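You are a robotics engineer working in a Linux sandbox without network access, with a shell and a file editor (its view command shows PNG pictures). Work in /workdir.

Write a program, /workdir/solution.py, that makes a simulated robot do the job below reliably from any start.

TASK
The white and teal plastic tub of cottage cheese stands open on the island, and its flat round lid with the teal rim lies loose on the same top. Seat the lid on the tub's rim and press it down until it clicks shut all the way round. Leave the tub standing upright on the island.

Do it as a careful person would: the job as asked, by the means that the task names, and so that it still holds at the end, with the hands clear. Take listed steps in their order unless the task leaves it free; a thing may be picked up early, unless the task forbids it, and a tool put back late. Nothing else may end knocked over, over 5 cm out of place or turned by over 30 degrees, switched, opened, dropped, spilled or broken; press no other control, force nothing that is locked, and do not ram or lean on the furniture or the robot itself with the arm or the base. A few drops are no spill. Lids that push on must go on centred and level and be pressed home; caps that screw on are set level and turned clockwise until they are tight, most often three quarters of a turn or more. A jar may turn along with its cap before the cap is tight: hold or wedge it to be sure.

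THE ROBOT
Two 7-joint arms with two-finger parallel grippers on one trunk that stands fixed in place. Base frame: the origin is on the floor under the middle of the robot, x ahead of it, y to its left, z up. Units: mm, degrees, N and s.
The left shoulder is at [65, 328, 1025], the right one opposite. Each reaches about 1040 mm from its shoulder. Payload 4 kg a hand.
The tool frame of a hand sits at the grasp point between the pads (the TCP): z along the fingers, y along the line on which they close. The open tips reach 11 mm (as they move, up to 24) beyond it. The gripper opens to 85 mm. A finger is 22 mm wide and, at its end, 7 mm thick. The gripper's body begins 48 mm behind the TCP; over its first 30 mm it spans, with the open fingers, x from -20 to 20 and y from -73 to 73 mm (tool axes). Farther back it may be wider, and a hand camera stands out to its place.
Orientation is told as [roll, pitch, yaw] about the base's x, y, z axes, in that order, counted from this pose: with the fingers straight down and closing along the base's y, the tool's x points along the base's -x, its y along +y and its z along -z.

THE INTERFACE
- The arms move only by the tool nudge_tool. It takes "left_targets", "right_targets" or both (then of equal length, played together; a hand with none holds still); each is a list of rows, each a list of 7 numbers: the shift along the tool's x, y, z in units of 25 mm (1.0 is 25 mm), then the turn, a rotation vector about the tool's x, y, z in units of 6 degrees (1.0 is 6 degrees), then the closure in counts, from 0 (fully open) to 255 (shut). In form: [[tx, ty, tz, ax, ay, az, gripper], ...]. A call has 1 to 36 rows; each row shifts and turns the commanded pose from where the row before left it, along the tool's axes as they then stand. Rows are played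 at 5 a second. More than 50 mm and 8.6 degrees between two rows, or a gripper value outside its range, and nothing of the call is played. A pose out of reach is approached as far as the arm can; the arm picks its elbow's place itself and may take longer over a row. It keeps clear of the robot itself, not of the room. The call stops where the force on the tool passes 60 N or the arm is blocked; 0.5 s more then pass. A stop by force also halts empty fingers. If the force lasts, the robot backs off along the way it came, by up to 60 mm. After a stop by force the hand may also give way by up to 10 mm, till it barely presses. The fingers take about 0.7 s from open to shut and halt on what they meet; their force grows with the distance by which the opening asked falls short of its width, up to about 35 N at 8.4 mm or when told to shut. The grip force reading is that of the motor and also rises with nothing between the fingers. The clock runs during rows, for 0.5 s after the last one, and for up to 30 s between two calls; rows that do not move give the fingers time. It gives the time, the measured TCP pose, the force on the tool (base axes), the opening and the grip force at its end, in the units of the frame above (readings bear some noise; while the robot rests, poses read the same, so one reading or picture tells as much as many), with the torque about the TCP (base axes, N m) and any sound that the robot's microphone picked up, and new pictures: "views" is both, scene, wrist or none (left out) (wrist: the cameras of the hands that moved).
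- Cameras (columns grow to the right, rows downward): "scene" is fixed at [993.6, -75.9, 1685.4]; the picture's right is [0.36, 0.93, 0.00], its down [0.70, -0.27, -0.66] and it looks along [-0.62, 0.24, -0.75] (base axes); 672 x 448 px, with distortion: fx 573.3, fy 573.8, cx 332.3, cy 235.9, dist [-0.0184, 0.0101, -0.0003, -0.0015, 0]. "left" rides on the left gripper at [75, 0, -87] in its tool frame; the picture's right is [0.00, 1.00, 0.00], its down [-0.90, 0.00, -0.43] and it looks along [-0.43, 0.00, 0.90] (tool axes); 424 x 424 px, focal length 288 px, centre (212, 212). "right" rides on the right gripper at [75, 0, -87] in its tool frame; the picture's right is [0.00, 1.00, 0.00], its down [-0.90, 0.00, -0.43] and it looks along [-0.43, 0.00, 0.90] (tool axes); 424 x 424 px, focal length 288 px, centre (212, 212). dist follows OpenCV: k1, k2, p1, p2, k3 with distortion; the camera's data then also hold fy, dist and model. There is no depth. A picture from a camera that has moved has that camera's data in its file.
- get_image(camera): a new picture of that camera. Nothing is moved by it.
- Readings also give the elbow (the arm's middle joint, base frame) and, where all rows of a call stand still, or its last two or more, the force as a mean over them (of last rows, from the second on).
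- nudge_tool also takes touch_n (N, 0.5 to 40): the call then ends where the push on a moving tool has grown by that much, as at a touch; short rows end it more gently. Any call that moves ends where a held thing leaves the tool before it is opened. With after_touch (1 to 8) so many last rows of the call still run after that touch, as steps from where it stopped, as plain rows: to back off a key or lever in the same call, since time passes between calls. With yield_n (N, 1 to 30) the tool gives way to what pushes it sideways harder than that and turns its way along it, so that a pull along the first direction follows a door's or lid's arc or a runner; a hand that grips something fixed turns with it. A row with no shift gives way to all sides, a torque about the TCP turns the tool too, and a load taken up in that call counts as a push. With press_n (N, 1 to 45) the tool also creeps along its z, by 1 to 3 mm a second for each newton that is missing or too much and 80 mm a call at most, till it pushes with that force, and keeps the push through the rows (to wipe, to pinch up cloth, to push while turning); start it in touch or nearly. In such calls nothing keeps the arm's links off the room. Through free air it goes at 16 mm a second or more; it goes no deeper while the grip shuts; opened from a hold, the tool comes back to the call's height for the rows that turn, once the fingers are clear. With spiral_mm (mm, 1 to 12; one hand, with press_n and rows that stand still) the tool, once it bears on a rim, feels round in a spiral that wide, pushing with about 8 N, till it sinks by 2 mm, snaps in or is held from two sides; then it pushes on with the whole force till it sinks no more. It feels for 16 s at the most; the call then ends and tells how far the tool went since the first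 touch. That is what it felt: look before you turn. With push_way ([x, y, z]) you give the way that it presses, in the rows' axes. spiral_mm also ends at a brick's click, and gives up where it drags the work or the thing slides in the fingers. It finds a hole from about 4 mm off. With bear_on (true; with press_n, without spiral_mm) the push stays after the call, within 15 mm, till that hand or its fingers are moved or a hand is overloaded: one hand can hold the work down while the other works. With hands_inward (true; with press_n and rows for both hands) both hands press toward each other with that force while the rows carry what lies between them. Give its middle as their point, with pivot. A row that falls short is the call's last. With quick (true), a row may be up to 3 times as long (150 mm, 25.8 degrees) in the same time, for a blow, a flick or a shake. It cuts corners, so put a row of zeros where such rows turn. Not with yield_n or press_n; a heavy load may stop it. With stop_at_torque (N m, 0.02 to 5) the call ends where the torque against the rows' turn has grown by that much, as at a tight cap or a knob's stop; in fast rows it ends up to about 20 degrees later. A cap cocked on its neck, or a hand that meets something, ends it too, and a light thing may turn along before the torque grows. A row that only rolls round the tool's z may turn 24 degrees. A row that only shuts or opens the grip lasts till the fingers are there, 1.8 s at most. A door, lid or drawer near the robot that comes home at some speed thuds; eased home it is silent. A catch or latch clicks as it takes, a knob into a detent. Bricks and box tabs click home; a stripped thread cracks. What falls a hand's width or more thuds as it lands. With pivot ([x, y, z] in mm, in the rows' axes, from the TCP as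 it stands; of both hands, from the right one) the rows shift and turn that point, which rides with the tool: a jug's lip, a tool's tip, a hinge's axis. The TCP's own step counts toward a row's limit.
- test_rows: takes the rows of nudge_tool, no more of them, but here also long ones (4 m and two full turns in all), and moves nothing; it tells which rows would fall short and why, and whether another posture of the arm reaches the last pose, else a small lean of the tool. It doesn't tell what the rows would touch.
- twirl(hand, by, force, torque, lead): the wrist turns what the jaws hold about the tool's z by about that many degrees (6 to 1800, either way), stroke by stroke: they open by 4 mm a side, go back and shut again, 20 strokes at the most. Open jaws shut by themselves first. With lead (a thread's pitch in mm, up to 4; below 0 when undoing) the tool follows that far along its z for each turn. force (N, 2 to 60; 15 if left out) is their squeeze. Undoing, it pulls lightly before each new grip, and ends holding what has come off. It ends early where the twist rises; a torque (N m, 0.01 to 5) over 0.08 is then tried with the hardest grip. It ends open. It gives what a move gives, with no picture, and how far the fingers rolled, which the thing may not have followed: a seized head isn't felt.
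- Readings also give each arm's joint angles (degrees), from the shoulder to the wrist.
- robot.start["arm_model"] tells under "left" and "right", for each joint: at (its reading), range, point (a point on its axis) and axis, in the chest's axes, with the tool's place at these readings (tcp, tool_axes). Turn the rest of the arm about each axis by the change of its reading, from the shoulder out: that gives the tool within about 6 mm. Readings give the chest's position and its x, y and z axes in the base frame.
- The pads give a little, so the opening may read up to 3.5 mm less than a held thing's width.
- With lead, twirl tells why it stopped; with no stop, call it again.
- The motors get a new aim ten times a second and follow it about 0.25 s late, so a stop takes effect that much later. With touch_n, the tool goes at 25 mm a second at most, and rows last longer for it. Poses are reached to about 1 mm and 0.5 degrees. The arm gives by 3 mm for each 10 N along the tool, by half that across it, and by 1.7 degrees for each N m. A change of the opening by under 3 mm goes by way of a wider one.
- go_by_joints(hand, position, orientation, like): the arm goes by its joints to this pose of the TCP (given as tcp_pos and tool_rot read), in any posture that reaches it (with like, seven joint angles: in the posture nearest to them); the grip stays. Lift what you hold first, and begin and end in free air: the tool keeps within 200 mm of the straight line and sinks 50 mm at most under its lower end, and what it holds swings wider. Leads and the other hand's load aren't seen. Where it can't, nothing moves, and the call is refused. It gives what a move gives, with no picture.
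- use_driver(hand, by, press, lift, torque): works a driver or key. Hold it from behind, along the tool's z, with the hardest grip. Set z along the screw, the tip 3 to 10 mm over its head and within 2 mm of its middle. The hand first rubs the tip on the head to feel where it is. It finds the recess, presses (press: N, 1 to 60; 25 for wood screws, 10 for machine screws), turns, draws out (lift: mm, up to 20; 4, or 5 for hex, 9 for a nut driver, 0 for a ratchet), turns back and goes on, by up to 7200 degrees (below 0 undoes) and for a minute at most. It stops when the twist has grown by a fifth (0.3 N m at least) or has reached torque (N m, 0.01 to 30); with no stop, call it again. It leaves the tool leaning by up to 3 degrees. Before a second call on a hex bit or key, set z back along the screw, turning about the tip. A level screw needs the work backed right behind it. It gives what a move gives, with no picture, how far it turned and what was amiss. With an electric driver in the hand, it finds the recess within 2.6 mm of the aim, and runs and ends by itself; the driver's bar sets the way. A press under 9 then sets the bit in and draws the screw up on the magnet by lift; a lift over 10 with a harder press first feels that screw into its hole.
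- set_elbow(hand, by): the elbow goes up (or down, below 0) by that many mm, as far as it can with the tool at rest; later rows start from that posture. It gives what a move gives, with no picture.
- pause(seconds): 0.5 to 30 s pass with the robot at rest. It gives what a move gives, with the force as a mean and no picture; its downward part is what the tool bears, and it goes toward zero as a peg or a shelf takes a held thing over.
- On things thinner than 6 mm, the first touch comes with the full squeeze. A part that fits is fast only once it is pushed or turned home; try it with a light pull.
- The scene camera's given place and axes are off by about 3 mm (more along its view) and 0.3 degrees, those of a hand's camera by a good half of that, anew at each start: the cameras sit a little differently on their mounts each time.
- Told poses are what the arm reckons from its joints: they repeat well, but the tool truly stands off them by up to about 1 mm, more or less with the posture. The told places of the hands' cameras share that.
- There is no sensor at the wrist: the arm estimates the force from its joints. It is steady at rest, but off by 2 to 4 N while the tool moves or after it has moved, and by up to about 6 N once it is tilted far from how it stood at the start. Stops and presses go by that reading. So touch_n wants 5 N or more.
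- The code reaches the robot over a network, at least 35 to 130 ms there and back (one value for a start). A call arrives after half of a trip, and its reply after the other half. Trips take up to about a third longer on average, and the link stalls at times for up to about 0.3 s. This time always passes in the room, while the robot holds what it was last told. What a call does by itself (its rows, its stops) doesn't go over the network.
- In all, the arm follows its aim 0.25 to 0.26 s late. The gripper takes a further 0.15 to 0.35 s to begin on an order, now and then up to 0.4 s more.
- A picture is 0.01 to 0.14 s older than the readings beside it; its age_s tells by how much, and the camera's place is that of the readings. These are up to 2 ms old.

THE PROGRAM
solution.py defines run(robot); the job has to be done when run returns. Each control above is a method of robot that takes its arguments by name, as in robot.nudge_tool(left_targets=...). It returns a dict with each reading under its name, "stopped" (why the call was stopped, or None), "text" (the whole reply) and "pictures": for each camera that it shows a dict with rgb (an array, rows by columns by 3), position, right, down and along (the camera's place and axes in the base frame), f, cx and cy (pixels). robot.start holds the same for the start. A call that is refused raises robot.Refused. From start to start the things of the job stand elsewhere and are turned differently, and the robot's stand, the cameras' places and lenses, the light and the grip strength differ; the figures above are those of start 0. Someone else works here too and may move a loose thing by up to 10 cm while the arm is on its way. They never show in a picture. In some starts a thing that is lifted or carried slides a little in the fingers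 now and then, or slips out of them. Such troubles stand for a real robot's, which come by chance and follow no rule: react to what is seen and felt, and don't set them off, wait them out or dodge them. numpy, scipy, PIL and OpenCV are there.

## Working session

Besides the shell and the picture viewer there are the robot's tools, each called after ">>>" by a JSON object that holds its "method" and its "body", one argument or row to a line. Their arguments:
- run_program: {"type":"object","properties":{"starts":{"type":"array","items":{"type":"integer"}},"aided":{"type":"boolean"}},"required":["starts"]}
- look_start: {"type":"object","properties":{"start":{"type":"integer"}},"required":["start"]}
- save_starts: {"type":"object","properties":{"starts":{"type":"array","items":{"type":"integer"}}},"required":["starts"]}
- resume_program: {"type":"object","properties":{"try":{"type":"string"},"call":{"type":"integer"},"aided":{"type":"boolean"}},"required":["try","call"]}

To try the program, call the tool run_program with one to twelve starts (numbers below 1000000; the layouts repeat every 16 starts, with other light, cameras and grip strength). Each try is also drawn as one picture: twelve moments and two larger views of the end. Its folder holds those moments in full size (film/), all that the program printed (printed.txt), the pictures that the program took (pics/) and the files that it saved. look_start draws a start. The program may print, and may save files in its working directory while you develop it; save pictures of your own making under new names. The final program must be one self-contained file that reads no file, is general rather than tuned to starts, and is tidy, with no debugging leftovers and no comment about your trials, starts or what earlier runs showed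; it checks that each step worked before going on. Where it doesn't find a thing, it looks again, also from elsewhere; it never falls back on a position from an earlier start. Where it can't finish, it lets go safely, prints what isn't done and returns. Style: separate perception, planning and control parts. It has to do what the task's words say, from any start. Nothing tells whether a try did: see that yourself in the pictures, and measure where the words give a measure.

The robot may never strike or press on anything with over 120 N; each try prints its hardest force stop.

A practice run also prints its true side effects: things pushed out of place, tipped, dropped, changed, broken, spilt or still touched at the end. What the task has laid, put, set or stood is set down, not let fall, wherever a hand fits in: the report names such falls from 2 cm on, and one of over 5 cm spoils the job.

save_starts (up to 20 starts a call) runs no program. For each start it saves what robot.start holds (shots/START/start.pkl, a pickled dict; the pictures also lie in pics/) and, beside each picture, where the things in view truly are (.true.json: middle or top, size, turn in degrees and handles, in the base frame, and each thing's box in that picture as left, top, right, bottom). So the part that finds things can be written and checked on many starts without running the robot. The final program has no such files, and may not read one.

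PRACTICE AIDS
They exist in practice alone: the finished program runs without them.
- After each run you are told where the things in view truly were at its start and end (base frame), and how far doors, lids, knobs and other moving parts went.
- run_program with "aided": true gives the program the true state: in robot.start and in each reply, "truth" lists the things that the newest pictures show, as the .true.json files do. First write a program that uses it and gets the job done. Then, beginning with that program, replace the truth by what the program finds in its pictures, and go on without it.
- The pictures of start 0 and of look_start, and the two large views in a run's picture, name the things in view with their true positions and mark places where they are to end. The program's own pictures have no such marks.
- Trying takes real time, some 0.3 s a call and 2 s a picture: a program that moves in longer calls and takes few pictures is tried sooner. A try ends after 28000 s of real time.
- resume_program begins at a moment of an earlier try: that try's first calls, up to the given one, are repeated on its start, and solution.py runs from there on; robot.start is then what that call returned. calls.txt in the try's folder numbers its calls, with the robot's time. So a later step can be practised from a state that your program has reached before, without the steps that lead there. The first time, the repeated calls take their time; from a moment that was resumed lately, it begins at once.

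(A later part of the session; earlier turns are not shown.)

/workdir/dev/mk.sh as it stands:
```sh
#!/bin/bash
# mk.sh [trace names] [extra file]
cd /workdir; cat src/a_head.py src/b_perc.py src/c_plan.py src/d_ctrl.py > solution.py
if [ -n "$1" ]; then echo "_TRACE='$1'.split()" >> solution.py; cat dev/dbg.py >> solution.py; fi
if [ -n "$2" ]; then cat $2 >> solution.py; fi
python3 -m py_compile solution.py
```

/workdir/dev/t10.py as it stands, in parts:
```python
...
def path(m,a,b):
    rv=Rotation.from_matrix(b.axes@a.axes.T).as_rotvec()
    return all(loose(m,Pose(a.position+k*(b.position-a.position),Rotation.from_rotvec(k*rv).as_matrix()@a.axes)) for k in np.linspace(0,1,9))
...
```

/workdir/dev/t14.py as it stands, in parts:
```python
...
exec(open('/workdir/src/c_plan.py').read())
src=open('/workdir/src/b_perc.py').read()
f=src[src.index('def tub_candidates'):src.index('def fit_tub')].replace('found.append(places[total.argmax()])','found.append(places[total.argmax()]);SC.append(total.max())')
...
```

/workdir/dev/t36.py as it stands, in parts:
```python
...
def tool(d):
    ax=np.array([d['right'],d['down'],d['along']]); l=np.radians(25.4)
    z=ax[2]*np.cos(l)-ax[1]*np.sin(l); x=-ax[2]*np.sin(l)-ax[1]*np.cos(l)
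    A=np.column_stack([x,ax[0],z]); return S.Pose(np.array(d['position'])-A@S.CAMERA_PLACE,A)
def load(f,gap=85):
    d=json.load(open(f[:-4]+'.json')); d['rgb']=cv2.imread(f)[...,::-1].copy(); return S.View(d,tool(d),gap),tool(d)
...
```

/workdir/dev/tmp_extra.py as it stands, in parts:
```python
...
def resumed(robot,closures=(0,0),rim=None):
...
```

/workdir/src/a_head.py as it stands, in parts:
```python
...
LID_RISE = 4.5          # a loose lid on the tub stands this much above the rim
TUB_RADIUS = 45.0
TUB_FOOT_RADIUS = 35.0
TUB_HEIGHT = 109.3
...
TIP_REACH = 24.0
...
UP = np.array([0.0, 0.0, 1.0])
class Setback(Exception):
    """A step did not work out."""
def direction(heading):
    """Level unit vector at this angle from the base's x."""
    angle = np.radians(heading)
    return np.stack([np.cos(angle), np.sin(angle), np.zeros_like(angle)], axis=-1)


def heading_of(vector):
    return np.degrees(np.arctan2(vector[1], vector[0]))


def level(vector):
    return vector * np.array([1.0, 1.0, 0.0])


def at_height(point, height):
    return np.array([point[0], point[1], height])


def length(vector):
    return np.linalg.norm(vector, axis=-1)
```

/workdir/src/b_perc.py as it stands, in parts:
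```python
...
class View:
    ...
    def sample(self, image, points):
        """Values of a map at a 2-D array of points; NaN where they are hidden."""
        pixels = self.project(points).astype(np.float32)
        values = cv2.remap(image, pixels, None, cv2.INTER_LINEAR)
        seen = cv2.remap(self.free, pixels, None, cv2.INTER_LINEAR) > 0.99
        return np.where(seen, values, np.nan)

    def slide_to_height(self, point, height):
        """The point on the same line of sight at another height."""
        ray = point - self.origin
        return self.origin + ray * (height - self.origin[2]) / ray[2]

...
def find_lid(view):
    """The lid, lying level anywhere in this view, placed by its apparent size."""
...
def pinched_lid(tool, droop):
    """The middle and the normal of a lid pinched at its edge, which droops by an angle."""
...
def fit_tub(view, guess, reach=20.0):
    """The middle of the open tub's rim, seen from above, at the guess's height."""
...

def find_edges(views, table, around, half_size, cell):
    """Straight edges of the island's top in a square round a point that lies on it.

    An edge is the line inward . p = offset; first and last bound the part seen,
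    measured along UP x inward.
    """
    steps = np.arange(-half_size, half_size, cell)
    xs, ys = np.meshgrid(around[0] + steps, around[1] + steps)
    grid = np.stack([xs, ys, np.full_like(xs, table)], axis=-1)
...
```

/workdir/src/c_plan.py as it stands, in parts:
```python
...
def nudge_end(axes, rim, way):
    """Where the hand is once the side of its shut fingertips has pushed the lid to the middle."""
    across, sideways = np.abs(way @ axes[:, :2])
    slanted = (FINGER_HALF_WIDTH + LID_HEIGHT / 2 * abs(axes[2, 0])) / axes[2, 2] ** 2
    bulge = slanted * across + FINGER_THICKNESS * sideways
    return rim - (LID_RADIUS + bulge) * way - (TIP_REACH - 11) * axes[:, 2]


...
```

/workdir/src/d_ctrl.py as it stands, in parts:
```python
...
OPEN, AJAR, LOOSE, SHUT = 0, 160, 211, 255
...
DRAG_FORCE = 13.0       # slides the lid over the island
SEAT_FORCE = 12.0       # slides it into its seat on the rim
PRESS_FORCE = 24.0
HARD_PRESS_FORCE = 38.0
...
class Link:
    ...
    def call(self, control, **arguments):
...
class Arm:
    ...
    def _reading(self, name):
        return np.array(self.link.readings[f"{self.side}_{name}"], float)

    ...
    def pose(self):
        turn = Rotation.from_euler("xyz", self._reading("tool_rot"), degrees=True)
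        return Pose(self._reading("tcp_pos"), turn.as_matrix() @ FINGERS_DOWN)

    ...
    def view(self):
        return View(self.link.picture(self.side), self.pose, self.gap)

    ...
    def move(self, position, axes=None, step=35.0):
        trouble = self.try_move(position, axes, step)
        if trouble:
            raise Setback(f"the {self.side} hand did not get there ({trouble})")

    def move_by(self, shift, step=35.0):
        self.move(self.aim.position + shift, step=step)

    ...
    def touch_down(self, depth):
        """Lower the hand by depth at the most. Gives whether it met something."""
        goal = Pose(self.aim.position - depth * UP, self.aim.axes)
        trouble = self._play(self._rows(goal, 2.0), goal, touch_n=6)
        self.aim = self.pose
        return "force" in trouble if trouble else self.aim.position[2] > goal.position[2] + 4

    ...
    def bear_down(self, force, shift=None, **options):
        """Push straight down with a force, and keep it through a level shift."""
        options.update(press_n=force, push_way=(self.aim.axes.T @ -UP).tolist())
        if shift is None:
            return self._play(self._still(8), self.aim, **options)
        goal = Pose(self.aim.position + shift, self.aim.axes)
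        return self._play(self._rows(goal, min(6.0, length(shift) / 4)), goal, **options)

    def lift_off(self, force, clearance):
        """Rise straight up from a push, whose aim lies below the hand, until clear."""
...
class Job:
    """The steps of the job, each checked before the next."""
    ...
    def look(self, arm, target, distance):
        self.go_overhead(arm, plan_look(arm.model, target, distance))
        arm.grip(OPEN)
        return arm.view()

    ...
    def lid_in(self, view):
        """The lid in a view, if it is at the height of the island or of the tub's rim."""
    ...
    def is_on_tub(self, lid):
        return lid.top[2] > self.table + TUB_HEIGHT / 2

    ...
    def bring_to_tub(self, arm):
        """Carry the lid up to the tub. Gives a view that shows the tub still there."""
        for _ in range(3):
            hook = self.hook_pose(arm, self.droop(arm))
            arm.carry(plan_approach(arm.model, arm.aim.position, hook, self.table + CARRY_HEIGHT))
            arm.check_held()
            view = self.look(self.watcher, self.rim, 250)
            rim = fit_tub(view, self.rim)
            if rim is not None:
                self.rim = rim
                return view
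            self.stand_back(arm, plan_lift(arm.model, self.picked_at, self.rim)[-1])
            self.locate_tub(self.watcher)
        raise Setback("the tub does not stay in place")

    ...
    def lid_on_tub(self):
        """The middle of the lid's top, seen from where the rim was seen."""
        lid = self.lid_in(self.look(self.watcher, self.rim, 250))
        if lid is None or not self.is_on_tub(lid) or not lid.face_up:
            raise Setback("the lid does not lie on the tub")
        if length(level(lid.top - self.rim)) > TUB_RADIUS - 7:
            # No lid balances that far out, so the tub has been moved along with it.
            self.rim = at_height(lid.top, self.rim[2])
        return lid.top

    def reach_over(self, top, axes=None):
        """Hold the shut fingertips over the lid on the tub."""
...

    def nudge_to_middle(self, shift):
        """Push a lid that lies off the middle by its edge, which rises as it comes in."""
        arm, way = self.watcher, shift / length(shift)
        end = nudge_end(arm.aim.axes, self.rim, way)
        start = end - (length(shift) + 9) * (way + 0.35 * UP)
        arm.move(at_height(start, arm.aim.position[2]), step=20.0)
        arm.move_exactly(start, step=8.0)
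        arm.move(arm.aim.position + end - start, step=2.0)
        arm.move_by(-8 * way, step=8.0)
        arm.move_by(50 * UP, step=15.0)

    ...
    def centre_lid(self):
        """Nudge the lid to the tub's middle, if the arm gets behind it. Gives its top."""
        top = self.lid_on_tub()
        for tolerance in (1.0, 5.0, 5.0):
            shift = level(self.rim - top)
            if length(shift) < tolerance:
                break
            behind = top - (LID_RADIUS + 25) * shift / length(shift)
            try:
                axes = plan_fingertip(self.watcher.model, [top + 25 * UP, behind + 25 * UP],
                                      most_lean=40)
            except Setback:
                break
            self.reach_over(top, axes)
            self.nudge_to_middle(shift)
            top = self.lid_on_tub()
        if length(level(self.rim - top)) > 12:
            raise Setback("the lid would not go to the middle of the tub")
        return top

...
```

>>> {"method": "resume_program", "body": {
  "try": "096_start258686",
  "call": 58,
  "aided": true
}}

```text
start 258686: the program ran to its end; ended at 109 s after 23 calls; force stops 0; side effects: none; picture: runs/099_start258686/film.png
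truly, at the start (base frame, mm): dairy tub middle [804.0, 260.0, 969.0], turned -49.0 degrees; lid middle [643.0, -64.0, 919.0], turned -45.0 degrees
truly, at the end (base frame, mm): dairy tub middle [804.0, 260.0, 969.0], turned -49.0 degrees; lid middle [807.0, 260.0, 1026.0], turned -55.0 degrees
hooked lid ahead 3.6 left -0.3 z 1032.0 tilt 11 [1018.0, 1047.0] | tub ([804.0, 260.0, 969.0], 0) | tip ahead -25.7 z 1040.4 gap 9.2 F [-3.4 -0.1  2.3] None
loose lid ahead 3.6 left -0.3 z 1031.0 tilt 13 [1015.0, 1048.0] | tub ([804.0, 260.0, 969.0], 0) | tip ahead -25.7 z 1043.3 gap 14.3 F [-3.4 -0.3  4.8] None
rose 4.1 lid ahead 3.6 left -0.3 z 1032.0 tilt 15 [1015.0, 1050.0] | tub ([804.0, 260.0, 969.0], 0) | tip ahead -25.5 z 1045.8 gap 14.8 F [-2.4 -0.6  1.4] None
out 4 lid ahead 3.6 left -0.3 z 1032.0 tilt 14 [1015.0, 1049.0] | tub ([804.0, 260.0, 969.0], 0) | tip ahead -29.3 z 1045.3 gap 14.8 F [-2.4 -0.3  1. ] None
out 8 lid ahead 3.6 left -0.3 z 1032.0 tilt 14 [1015.0, 1048.0] | tub ([804.0, 260.0, 969.0], 0) | tip ahead -33.0 z 1045.2 gap 14.8 F [-2.   0.1  0.3] None
out 12 lid ahead 2.8 left 0.3 z 1032.0 tilt 14 [1015.0, 1049.0] | tub ([804.0, 260.0, 969.0], 0) | tip ahead -37.6 z 1046.2 gap 14.8 F [-2.3  1.2 -0.9] None
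out 16 lid ahead 2.8 left 0.3 z 1032.0 tilt 14 [1015.0, 1049.0] | tub ([804.0, 260.0, 969.0], 0) | tip ahead -41.0 z 1047.1 gap 14.8 F [-2.8  0.  -0.9] None
out 20 lid ahead 2.3 left -1.9 z 1026.0 tilt 4 [1017.0, 1036.0] | tub ([804.0, 260.0, 969.0], 0) | tip ahead -45.1 z 1047.1 gap 14.8 F [-2.7  0.4  0.5] None
out 24 lid ahead 2.3 left -1.9 z 1026.0 tilt 4 [1017.0, 1036.0] | tub ([804.0, 260.0, 969.0], 0) | tip ahead -49.2 z 1047.5 gap 14.8 F [-1.8  0.5  0.3] None
out 28 lid ahead 2.3 left -1.9 z 1026.0 tilt 4 [1017.0, 1036.0] | tub ([804.0, 260.0, 969.0], 0) | tip ahead -53.0 z 1048.8 gap 14.8 F [-1.5  1.6 -0.2] None
out 32 lid ahead 2.3 left -1.9 z 1026.0 tilt 4 [1017.0, 1036.0] | tub ([804.0, 260.0, 969.0], 0) | tip ahead -56.5 z 1049.2 gap 14.8 F [-1.4  1.1  0.2] None
clear lid ahead 2.3 left -1.9 z 1026.0 tilt 4 [1017.0, 1036.0] | tub ([804.0, 260.0, 969.0], 0) | tip ahead -101.9 z 1056.2 gap 14.8 F [-3.7  1.1  1.1] None
```

```bash
cd /workdir && cat > dev/x37.py <<'EOF'
def _say(job,tag,way):
    r=job.link.call("get_image",camera="left")
    T={q['name']:q for q in r['truth']}
    q=T.get('lid');t=T.get('dairy tub');arm=job.arms[1]
    left=np.cross(UP,way)
    d=np.array(q['centre'])-job.rim if q else np.zeros(3)
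    tip=arm.pose.position+TIP_REACH*arm.pose.axes[:,2]-job.rim
    print(tag,f"lid along {d@way:.1f} left {d@left:.1f} z {d[2]:.1f} tilt {q and (q['tilt'],q['foot_top_z'])} | tub {t and (t['centre'],t['tilt'])} | tip along {tip@way:.1f} left {tip@left:.1f} z {tip[2]:.1f} F {arm._reading('wrist_force')}",r.get('heard'))
def run(robot):
    job=resumed(robot,(LOOSE,SHUT),[802.9,258.8,1023.]);arm=job.arms[1]
    r=job.link.call("get_image",camera="left")
    q=[q for q in r['truth'] if q['name']=='lid'][0]
    shift=level(job.rim-np.array(q['centre']));way=shift/length(shift)
    print('shift',shift,'way in tool axes',way@arm.aim.axes,'z axis',arm.aim.axes[:,2],'tip offset',(arm.fingertip-job.rim))
    shift=level(job.rim-arm.fingertip);way=shift/length(shift);print('as seen',shift)
    end = nudge_end(arm.aim.axes, job.rim, way)
    start = end - (length(shift) + 9) * (way + 0.35 * UP)
    arm.move(at_height(start, arm.aim.position[2]), step=20.0)
    _say(job,'above',way)
    p=arm.aim.position
    for k in np.linspace(0,1,7)[2:]:
        arm.move(p+(start-p)*k,step=8.);_say(job,'down',way)
    for k in np.linspace(0,1,9)[1:]:
        arm.move(start+(end-start)*k,step=2.);_say(job,'push',way)
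EOF
cat dev/resume.py dev/x37.py > dev/tmp_extra.py; dev/mk.sh " " dev/tmp_extra.py
```

```text
(no output)
```

>>> {"method": "resume_program", "body": {
  "try": "096_start258686",
  "call": 68,
  "aided": true
}}

```text
start 258686: the program ran to its end; ended at 128 s after 29 calls; force stops 0; side effects: yoghurt tub/cap is still touched; picture: runs/100_start258686/film.png
truly, at the start (base frame, mm): dairy tub middle [804.0, 260.0, 969.0], turned -49.0 degrees; lid middle [643.0, -64.0, 919.0], turned -45.0 degrees
truly, at the end (base frame, mm): dairy tub middle [802.0, 258.0, 969.0], turned -50.0 degrees; lid middle [857.0, 282.0, 1007.0], turned -58.0 degrees; large paddle board middle [972.0, 662.0, 922.0], turned -99.0 degrees
shift [-30.1 -14.2  -0. ] way in tool axes [-0.7  0.5 -0.6] z axis [ 0.6 -0.1 -0.8] tip offset [25.6 13.2 29.3]
as seen [-25.6 -13.2  -0. ]
above lid along -33.3 left 1.2 z 1.0 tilt (12, [1008.0, 1040.0]) | tub ([804.0, 259.0, 969.0], 0) | tip along -112.1 left 4.1 z 36.5 F [-1.6 -0.4  1.3] None
down lid along -33.3 left 1.2 z 1.0 tilt (12, [1008.0, 1040.0]) | tub ([804.0, 259.0, 969.0], 0) | tip along -112.1 left 4.3 z 17.1 F [-1.9  0.7  0.1] None
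down lid along -33.3 left 1.2 z 1.0 tilt (12, [1008.0, 1040.0]) | tub ([804.0, 259.0, 969.0], 0) | tip along -112.2 left 4.5 z 7.2 F [-1.   1.9  0.2] None
down lid along -33.3 left 1.2 z 1.0 tilt (12, [1008.0, 1040.0]) | tub ([804.0, 259.0, 969.0], 0) | tip along -112.1 left 4.6 z -2.4 F [-1.7  1.1  0.8] None
down lid along -33.3 left 1.2 z 1.0 tilt (12, [1008.0, 1040.0]) | tub ([804.0, 259.0, 969.0], 0) | tip along -112.1 left 4.9 z -11.2 F [-0.8  0.3  1.1] None
down lid along -33.3 left 1.2 z 1.0 tilt (12, [1008.0, 1040.0]) | tub ([804.0, 259.0, 969.0], 0) | tip along -112.0 left 4.9 z -21.6 F [-1.3  1.1  0.6] None
push lid along -33.3 left 1.2 z 1.0 tilt (12, [1008.0, 1040.0]) | tub ([804.0, 259.0, 969.0], 0) | tip along -108.3 left 4.4 z -20.1 F [-1.7  1.5  1.1] None
push lid along -31.0 left 1.2 z 3.0 tilt (15, [1007.0, 1044.0]) | tub ([804.0, 259.0, 969.0], 0) | tip along -102.4 left 4.6 z -17.9 F [-0.7  2.1  0.1] None
push lid along -28.8 left 1.1 z 4.0 tilt (19, [1005.0, 1049.0]) | tub ([804.0, 259.0, 969.0], 0) | tip along -98.0 left 3.7 z -16.3 F [-1.3  1.   1.5] None
push lid along -27.4 left 1.6 z 6.0 tilt (23, [1003.0, 1055.0]) | tub ([804.0, 259.0, 969.0], 0) | tip along -93.8 left 4.1 z -14.5 F [ 0.6  1.5 -0.9] None
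push lid along -29.2 left 2.5 z 8.0 tilt (31, [998.0, 1065.0]) | tub ([804.0, 259.0, 969.0], 0) | tip along -88.5 left 3.7 z -13.6 F [-1.1  1.1 -0.1] None
push lid along -31.9 left 1.6 z 9.0 tilt (39, [992.0, 1072.0]) | tub ([804.0, 259.0, 969.0], 0) | tip along -83.5 left 4.2 z -11.7 F [-0.5  0.5 -1.4] None
push lid along -60.5 left 2.9 z -16.0 tilt (42, [968.0, 1046.0]) | tub ([804.0, 259.0, 969.0], 0) | tip along -79.1 left 3.8 z -9.6 F [-1.3  0.8 -1.7] None
push lid along -58.7 left 4.2 z -16.0 tilt (42, [969.0, 1046.0]) | tub ([802.0, 258.0, 969.0], 0) | tip along -74.7 left 3.8 z -7.5 F [1.9 2.4 1.7] None
```

```bash
cd /workdir && python3 - <<'EOF'
s=open('/workdir/dev/x37.py').read()
s=s[:s.index('def run')]+'''def run(robot):
    job=resumed(robot,(LOOSE,SHUT),[802.9,258.8,1023.]);arm=job.arms[1]
    shift=level(job.rim-arm.fingertip);way=shift/length(shift);print('as seen',shift)
    _say(job,'above',way)
    arm.move_by(6*way)
    print(arm.touch_down(45.));_say(job,'touch',way)
    arm.bear_down(8.);_say(job,'bear',way)
    for k in range(6):
        arm.bear_down(8.,5*way);_say(job,'drag',way)
    arm.lift_off(8.,30.);_say(job,'off',way)
'''
open('/workdir/dev/x38.py','w').write(s)
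EOF
cat dev/resume.py dev/x38.py > dev/tmp_extra.py; dev/mk.sh " " dev/tmp_extra.py
```

```text
(no output)
```

>>> {"method": "resume_program", "body": {
  "try": "096_start258686",
  "call": 68,
  "aided": true
}}

```text
start 258686: the program ran to its end; ended at 128 s after 20 calls; force stops 0; side effects: none; picture: runs/101_start258686/film.png
truly, at the start (base frame, mm): dairy tub middle [804.0, 260.0, 969.0], turned -49.0 degrees; lid middle [643.0, -64.0, 919.0], turned -45.0 degrees
truly, at the end (base frame, mm): dairy tub middle [803.0, 259.0, 969.0], turned -50.0 degrees; lid middle [808.0, 261.0, 1026.0], turned -55.0 degrees; large paddle board middle [972.0, 662.0, 922.0], turned -99.0 degrees
as seen [-25.9 -13.2  -0. ]
above lid along -33.3 left 1.0 z 1.0 tilt (12, [1008.0, 1040.0]) | tub ([804.0, 259.0, 969.0], 0) | tip along -36.3 left 4.4 z 36.3 F [-0.7  1.4 -0.7] None
True
touch lid along -33.3 left 1.0 z 1.0 tilt (11, [1008.0, 1040.0]) | tub ([804.0, 259.0, 969.0], 0) | tip along -30.2 left 4.5 z 15.5 F [-2.6  1.2  2.5] None
bear lid along -33.3 left 1.0 z 1.0 tilt (11, [1008.0, 1040.0]) | tub ([804.0, 259.0, 969.0], 0) | tip along -30.6 left 4.8 z 15.0 F [0.4 0.9 7.3] None
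drag lid along -31.5 left 0.1 z 1.0 tilt (10, [1010.0, 1039.0]) | tub ([803.0, 259.0, 969.0], 0) | tip along -28.3 left 4.3 z 15.3 F [3.5 3.  7.8] None
drag lid along -27.5 left -0.8 z 2.0 tilt (9, [1012.0, 1039.0]) | tub ([802.0, 259.0, 969.0], 1) | tip along -24.0 left 3.9 z 16.0 F [2.8 3.3 7.8] None
drag lid along -23.0 left -0.8 z 5.0 tilt (4, [1020.0, 1036.0]) | tub ([801.0, 258.0, 970.0], 2) | tip along -18.6 left 3.6 z 17.4 F [2.4 3.8 8.8] None
drag lid along -18.1 left 0.0 z 4.0 tilt (2, [1021.0, 1034.0]) | tub ([803.0, 259.0, 969.0], 0) | tip along -13.1 left 4.0 z 16.2 F [3.5 3.2 8.8] None
drag lid along -12.3 left 0.4 z 4.0 tilt (2, [1021.0, 1034.0]) | tub ([803.0, 259.0, 969.0], 0) | tip along -7.3 left 4.3 z 16.3 F [2.4 3.2 9. ] None
drag lid along -6.4 left 0.8 z 4.0 tilt (1, [1022.0, 1033.0]) | tub ([803.0, 259.0, 969.0], 0) | tip along -2.1 left 4.7 z 16.5 F [2.9 3.6 6.6] None
off lid along -5.5 left 0.4 z 3.0 tilt (6, [1015.0, 1038.0]) | tub ([803.0, 259.0, 969.0], 0) | tip along 0.3 left 5.4 z 46.8 F [-0.6  1.2  0.3] None
```

```bash
cd /workdir && grep -h "MOVED" runs/*/printed.txt | sort | uniq | awk '{print}' | cut -c1-110 | head -50; ls runs/077_start258686; ls runs | wc -l
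```

```text
   >> TUB MOVED [526.0, 38.0, 969.0] [510.  28. 969.] 475.2
   >> TUB MOVED [541.0, 89.0, 969.0] [544.  95. 970.] 138.4
   >> TUB MOVED [545.0, 58.0, 969.0] [537.  45. 969.] 107.8
   >> TUB MOVED [545.0, 95.0, 969.0] [541.  89. 969.] 121.9
   >> TUB MOVED [545.0, 95.0, 969.0] [541.  90. 969.] 193.7
   >> TUB MOVED [593.0, 101.0, 972.0] [586. 101. 969.] 188.6
   >> TUB MOVED [636.0, 132.0, 969.0] [638. 139. 970.] 204.6
   >> TUB MOVED [638.0, 137.0, 969.0] [640. 143. 969.] 257.0
   >> TUB MOVED [772.0, 224.0, 969.0] [793. 235. 969.] 108.4
   >> TUB MOVED [799.0, 256.0, 972.0] [804. 259. 969.] 99.8
calls.txt
film
film.png
pics
printed.txt
solution.py
382
```

```bash
cd /workdir && grep -H "Setback" runs/0[6-7]*/printed.txt runs/096*/printed.txt | sed 's#/printed.txt##; s#runs/##' | cut -c1-120 | head -50
```

```text
061_start323232:Setback: the lid is no longer at the edge.
061_start323232:Setback: the lid is no longer at the edge.
061_start323232:Setback: the lid is no longer at the edge.
061_start323232:Setback: the lid is no longer at the edge.
061_start323232:Setback: the lid is no longer at the edge.
061_start323232:Setback: the lid is no longer at the edge.
061_start557427:Setback: the lid sits badly in the fingers.
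061_start557427:Setback: the lid sits badly in the fingers.
061_start557427:Setback: the lid is nowhere to be seen.
061_start557427:Setback: the lid is nowhere to be seen.
061_start557427:Setback: the lid is nowhere to be seen.
061_start557427:Setback: the lid is nowhere to be seen.
062_start16362:Setback: the right hand did not get there (stopped in row 17 (right hand): the held thing left the tool; 
067_start13:Setback the right hand did not get there (stopped in row 1 (right hand): the held thing left the tool; the c
067_start3:Setback the right hand did not roll over (stopped in row 7 (right hand): the held thing left the tool; the co
067_start4:Setback the right hand did not get there (stopped in row 1 (right hand): the held thing left the tool; the co
067_start7:Setback the right hand did not roll over (stopped in row 7 (right hand): the held thing left the tool; the co
067_start8:Setback the right hand did not get there (stopped in row 8 (right hand): the held thing left the tool; the co
069_start557427:Setback: go_by_joints was refused: it found no way there; nothing moved.
070_start0:Setback: injected.
070_start0:Setback: injected.
070_start1:Setback: the lid has slipped out of the fingers.
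070_start10:Setback: injected.
070_start10:Setback: injected.
070_start11:Setback: the lid has slipped out of the fingers.
070_start2:Setback: injected.
070_start2:Setback: injected.
070_start2:Setback: injected.
070_start2:Setback: injected.
070_start3:Setback: the lid has slipped out of the fingers.
070_start4:Setback: the lid has slipped out of the fingers.
070_start5:Setback: the lid has slipped out of the fingers.
070_start5:Setback: the lid is nowhere to be seen.
070_start5:Setback: the lid is nowhere to be seen.
070_start5:Setback: the lid is nowhere to be seen.
070_start5:Setback: the lid is nowhere to be seen.
070_start5:Setback: the lid is nowhere to be seen.
070_start5:Setback: the lid is nowhere to be seen.
070_start5:Setback: the lid is nowhere to be seen.
070_start6:Setback: injected.
070_start6:Setback: injected.
070_start7:Setback: the lid is no longer at the edge.
070_start8:Setback: injected.
070_start8:Setback: injected.
071_start378673:Setback: go_by_joints was refused: it found no way there; nothing moved.
071_start488248:Setback: the lid has slipped out of the fingers.
072_start191223:Setback: the lid keeps shifting in the fingers.
072_start292840:Setback: the right hand did not get there (stopped in row 7 (right hand): the held thing left the tool; 
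075_start7832:Setback: the lid sits badly in the fingers.
075_start7832:Setback: the lid sits badly in the fingers.
```

```bash
cd /workdir && dev/mk.sh && cat > dev/t37.py <<'EOF'
import sys, json, glob, cv2, numpy as np
from multiprocessing import Pool
sys.path.insert(0,'/workdir'); sys.path.insert(0,'/workdir/dev'); import solution as S
from t36 import tool, load
def share(view,rim,top,r=2.5,th=1.2):
    arc = rim + (S.TUB_RADIUS - r) * S.direction(S.heading_of(rim - top) + np.arange(-30.0, 31.0, 5.0))
    v=view.sample(view.light, arc[None])
    return float(np.nanmedian(v)) if np.isfinite(v).any() else np.nan
def one(run):
    fs=[f for f in sorted(glob.glob(run+'/pics/*.png')) if 'scene' not in f]
    T=[tool(json.load(open(f[:-4]+'.json'))) for f in fs]
    side=[i for i,t in enumerate(T) if abs(t.axes[2,1])>.5 and t.position[2]<1075 and t.position[2]>1000]
    out=[]
    for i in side:
        if i+3>=len(fs) or i+2 in side: continue
        w=fs[i+1].split('_')[-1]
        if not all(fs[i+k].endswith(w) for k in (1,2,3)) or fs[i].endswith(w): continue
        g=S.pinched_lid(T[i],0)[0]; rim=None
        for j in range(i,max(i-12,0),-1):
            if fs[j].endswith(w):
                rim=S.fit_tub(load(fs[j])[0],S.at_height(g,1023))
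                if rim is not None: break
        if rim is None: continue
        v=load(fs[i+3])[0]; l=S.find_lid(v)
        if l is None: continue
        top=v.slide_to_height(l.top,1027.5); off=S.length(S.level(top-rim))
        fake=[[share(v,S.at_height(top,rim[2])+d*S.direction(a),top) for a in np.arange(0,360,30.)] for d in (15,20,30)] if off<4 else None
        out.append((fs[i+3],off,share(v,rim,top),fake))
    return out
if __name__=='__main__':
    runs=sorted(r for p in sys.argv[1:] for r in glob.glob(p))
    with Pool(2) as p: R=[x for r in p.map(one,runs) for x in r]
    for r in sorted(R,key=lambda r:r[1]):
        if r[1]>7: print(r[0],round(r[1],1),round(r[2],2))
    F=np.array([r[3] for r in R if r[3]])
    for k in range(3): print(np.nanpercentile(F[:,k],[5,50,80,90,95,99]).round(2),np.isnan(F[:,k]).mean())
EOF
python3 dev/t37.py 'runs/07[1-7]_start*' 'runs/096_start*' 'runs/06[1-3]_start*'
```

```text
runs/076_start760263/pics/085_left.png 7.4 0.85
runs/071_start8438/pics/084_left.png 7.4 0.92
runs/096_start2/pics/082_left.png 7.9 0.69
runs/072_start162422/pics/081_left.png 8.2 0.61
runs/072_start37858/pics/082_left.png 9.2 0.85
runs/076_start795593/pics/084_left.png 9.3 0.76
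runs/075_start328005/pics/074_left.png 15.3 1.38
runs/076_start192129/pics/068_left.png 16.7 1.14
runs/076_start765234/pics/082_left.png 24.5 1.57
runs/096_start258686/pics/081_left.png 28.9 1.85
[0.77 0.96 1.09 1.15 1.26 2.25] 0.0
[0.8  0.97 1.09 1.17 1.52 2.31] 0.0
[0.81 0.99 1.11 1.23 2.1  2.6 ] 0.0
```

```bash
cd /workdir && python3 - <<'EOF'
import cv2,numpy as np
fs="runs/076_start795593/pics/084_left.png runs/075_start328005/pics/074_left.png runs/076_start192129/pics/068_left.png runs/076_start765234/pics/082_left.png runs/096_start258686/pics/081_left.png".split()
cv2.imwrite('dev/v.png',np.hstack([cv2.resize(cv2.imread(f)[122:302,122:302],None,fx=1.7,fy=1.7,interpolation=cv2.INTER_CUBIC) for f in fs]))
EOF
```

```text
(no output)
```

View /workdir/dev/v.png

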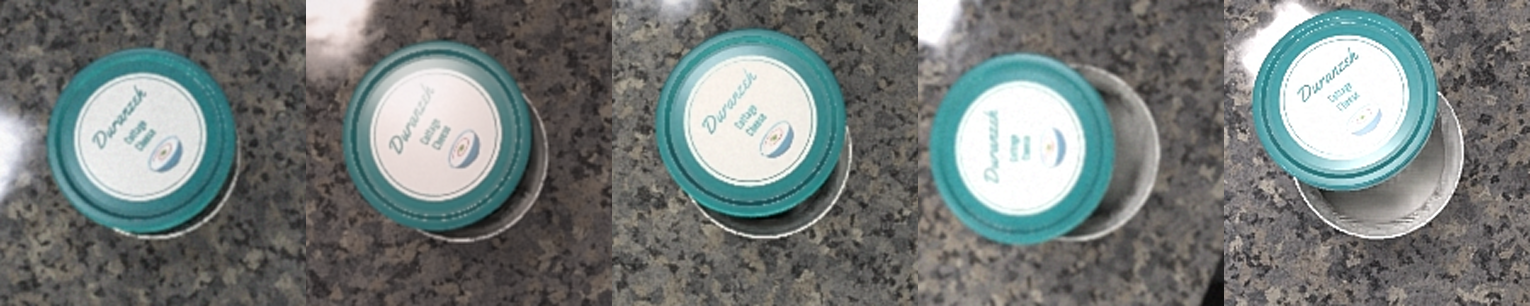

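```bash
cd /workdir && python3 - <<'EOF'
s=open('dev/t37.py').read()
a=s.index('def share');b=s.index('def one')
s=s[:a]+'''def share(view,rim,top):
    spokes = S.direction(S.heading_of(rim - top) + np.arange(-35.0, 36.0, 5.0))
    radii = S.TUB_RADIUS + np.arange(-3.0, 6.0, 0.5)
    profile = np.nanmedian(view.sample(view.light, rim + spokes[:, None] * radii[:, None]), axis=0)
    return float(profile[:8].max() - profile[-5:].mean())
'''+s[b:]
open('dev/t37.py','w').write(s)
EOF
python3 dev/t37.py 'runs/07[1-7]_start*' 'runs/096_start*' 'runs/06[1-3]_start*'
```

```text
runs/076_start760263/pics/085_left.png 7.4 0.48
runs/071_start8438/pics/084_left.png 7.4 0.47
runs/096_start2/pics/082_left.png 7.9 0.41
runs/072_start162422/pics/081_left.png 8.2 0.45
runs/072_start37858/pics/082_left.png 9.2 0.48
runs/076_start795593/pics/084_left.png 9.3 0.77
runs/075_start328005/pics/074_left.png 15.3 0.91
runs/076_start192129/pics/068_left.png 16.7 0.92
runs/076_start765234/pics/082_left.png 24.5 0.84
runs/096_start258686/pics/081_left.png 28.9 1.15
[-0.12  0.02  0.07  0.1   0.13  0.17] 0.0
[-0.12  0.02  0.07  0.1   0.13  0.22] 0.0
[-0.09  0.03  0.09  0.12  0.15  0.49] 0.0
```

```bash
cd /workdir && python3 - <<'EOF'
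p='src/a_head.py';s=open(p).read()
s=s.replace("""TUB_RADIUS = 45.0
""","""FAR_OUT = 12.0          # a lid this far off the tub's middle hangs over its side
TUB_RADIUS = 45.0
""")
open(p,'w').write(s)
p='src/b_perc.py';s=open(p).read()
s=s.replace('''def find_edges(views''','''def tub_moved_with_lid(view, rim, lid_top):
    """Whether the tub has left its place too. A lid that is off alone bares the bright rim."""
    offset = length(level(lid_top - rim))
    if not FAR_OUT < offset < TUB_RADIUS - 7:
        return offset > FAR_OUT
    spokes = direction(heading_of(rim - lid_top) + np.arange(-35.0, 36.0, 5.0))
    radii = TUB_RADIUS + np.arange(-3.0, 6.0, 0.5)
    light = view.sample(view.light, rim + spokes[:, None] * radii[:, None])
    across = np.median(np.nan_to_num(light), axis=0)
    return across[:8].max() - across[-5:].mean() < 0.3


def find_edges(views''')
open(p,'w').write(s)
p='src/d_ctrl.py';s=open(p).read()
s=s.replace('''        lid = self.lid_in(self.look(self.watcher, self.rim, 250))
        if lid is None or not self.is_on_tub(lid) or not lid.face_up:
            raise Setback("the lid does not lie on the tub")
        if length(level(lid.top - self.rim)) > TUB_RADIUS - 7:
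            # No lid balances that far out, so the tub has been moved along with it.
            self.rim''','''        view = self.look(self.watcher, self.rim, 250)
        lid = self.lid_in(view)
        if lid is None or not self.is_on_tub(lid) or not lid.face_up:
            raise Setback("the lid does not lie on the tub")
        if tub_moved_with_lid(view, self.rim, lid.top):
            self.rim''')
s=s.replace('''SEAT_FORCE = 12.0       # slides it into its seat on the rim
''','''DRAW_FORCE = 8.0        # slides it over the tub's rim
SEAT_FORCE = 12.0       # slides it into its seat on the rim
''')
s=s.replace('''    def nudge_to_middle(self, shift):''','''    def draw_in(self, top):
        """Draw a lid that hangs far out most of the way in. A push on its edge could tip it off."""
        arm, shift = self.watcher, level(self.rim - top)
        self.reach_over(top)
        if not arm.touch_down(40.0):
            raise Setback("the fingertips did not meet the lid on the tub")
        arm.bear_down(DRAW_FORCE)
        arm.bear_down(DRAW_FORCE, shift * (1 - 3 / length(shift)))
        arm.lift_off(DRAW_FORCE, 30.0)

    def nudge_to_middle(self, shift):''')
s=s.replace('''        """Nudge the lid to the tub's middle, if the arm gets behind it. Gives its top."""
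        top = self.lid_on_tub()
''','''        """Nudge the lid to the tub's middle, if the arm gets behind it. Gives its top."""
        top = self.lid_on_tub()
        if length(level(self.rim - top)) > FAR_OUT:
            self.draw_in(top)
            top = self.lid_on_tub()
''')
s=s.replace('''        if length(level(self.rim - top)) > 12:''','''        if length(level(self.rim - top)) > FAR_OUT:''')
open(p,'w').write(s)
EOF
cat dev/dbg.py; cat > dev/x39.py <<'EOF'
import random
_hook=Job.hook_on
def _off_hook(self,arm,open_tub):
    global tub_emerged
    true=self.rim.copy();rs=random.Random(int(true[0]*10+true[1]))
    a=rs.choice([-120,-90,-60,-30,0,0,30,60,90,120]);d=rs.uniform(13,27)
    print('   INJECT',a,round(d,1))
    tub_emerged=lambda *a:False
    self.rim=true+d*direction(heading_of(arm.aim.axes[:,2])+a)
    try:_hook(self,arm,open_tub)
    finally:self.rim=true
Job.hook_on=_off_hook
EOF
```

```text
# ---- dev only ----
np.set_printoptions(precision=1, suppress=True, linewidth=200)
_last={}
_call0=Link.call
def _watch(self,control,**a):
    r=_call0(self,control,**a)
    for q in r.get('truth',[]):
        if q['name'] in('lid','dairy tub'):
            c=np.array(q['centre']);o=_last.get(q['name'])
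            if o is not None and q['name']!='lid' and length(c-o['centre'])>6: print('   >> TUB MOVED',o['centre'],c,self.readings['t'])
            _last[q['name']]=q
    if r.get('heard'): print('   heard',r['heard'],r['t'],{k:v for k,v in a.items() if k in('press_n','touch_n','spiral_mm')})
    st=r.get('stopped')
    if st and 'as much as was asked' not in st: print('   stop',r['t'],st[:130])
    for k in r:
        if 'out of reach' in k: print('   reach',r['t'],k[:5],str(r[k])[:120])
    return r
Link.call=_watch
def _truth(job):
    return ' '.join(f"{k[-3:]}{[int(v) for v in q['centre']]}t{q['tilt']}" for k,q in sorted(_last.items()))
def _wrap(name):
    f=getattr(Job,name)
    def g(self,*a,**k):
        try: r=f(self,*a,**k)
        except Setback as e:
            print('!!',self.link.readings['t'],name,e,_truth(self));raise
        o=r
        if name=='choose_pinch': o=(r[1].side,round(r[0].cost),r[0].spot.round().tolist(),round(heading_of(r[0].axes[:,2])),int(r[0].axes[2,1]))
        if name=='locate_lid': o=(r.top,r.face_up)
        if name=='lid_on_tub': o=r-self.rim
        if name=='press_at': o=(round(self.watcher.fingertip[2],1),self.watcher._reading('wrist_force'))
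        if name=='drag' and r: o=round(r,1)
        if name in('locate_tub','bring_to_tub'): o=self.rim
        if name=='hook_on': o=self.other(self.watcher)._reading('joint angles').round()
        print(f"{self.link.readings['t']:.0f}",name,o,_truth(self));return r
    setattr(Job,name,g)
for _n in _TRACE: _wrap(_n)
```

```bash
cd /workdir && dev/mk.sh "lid_on_tub draw_in nudge_to_middle press_shut" dev/x39.py
```

```text
(no output)
```

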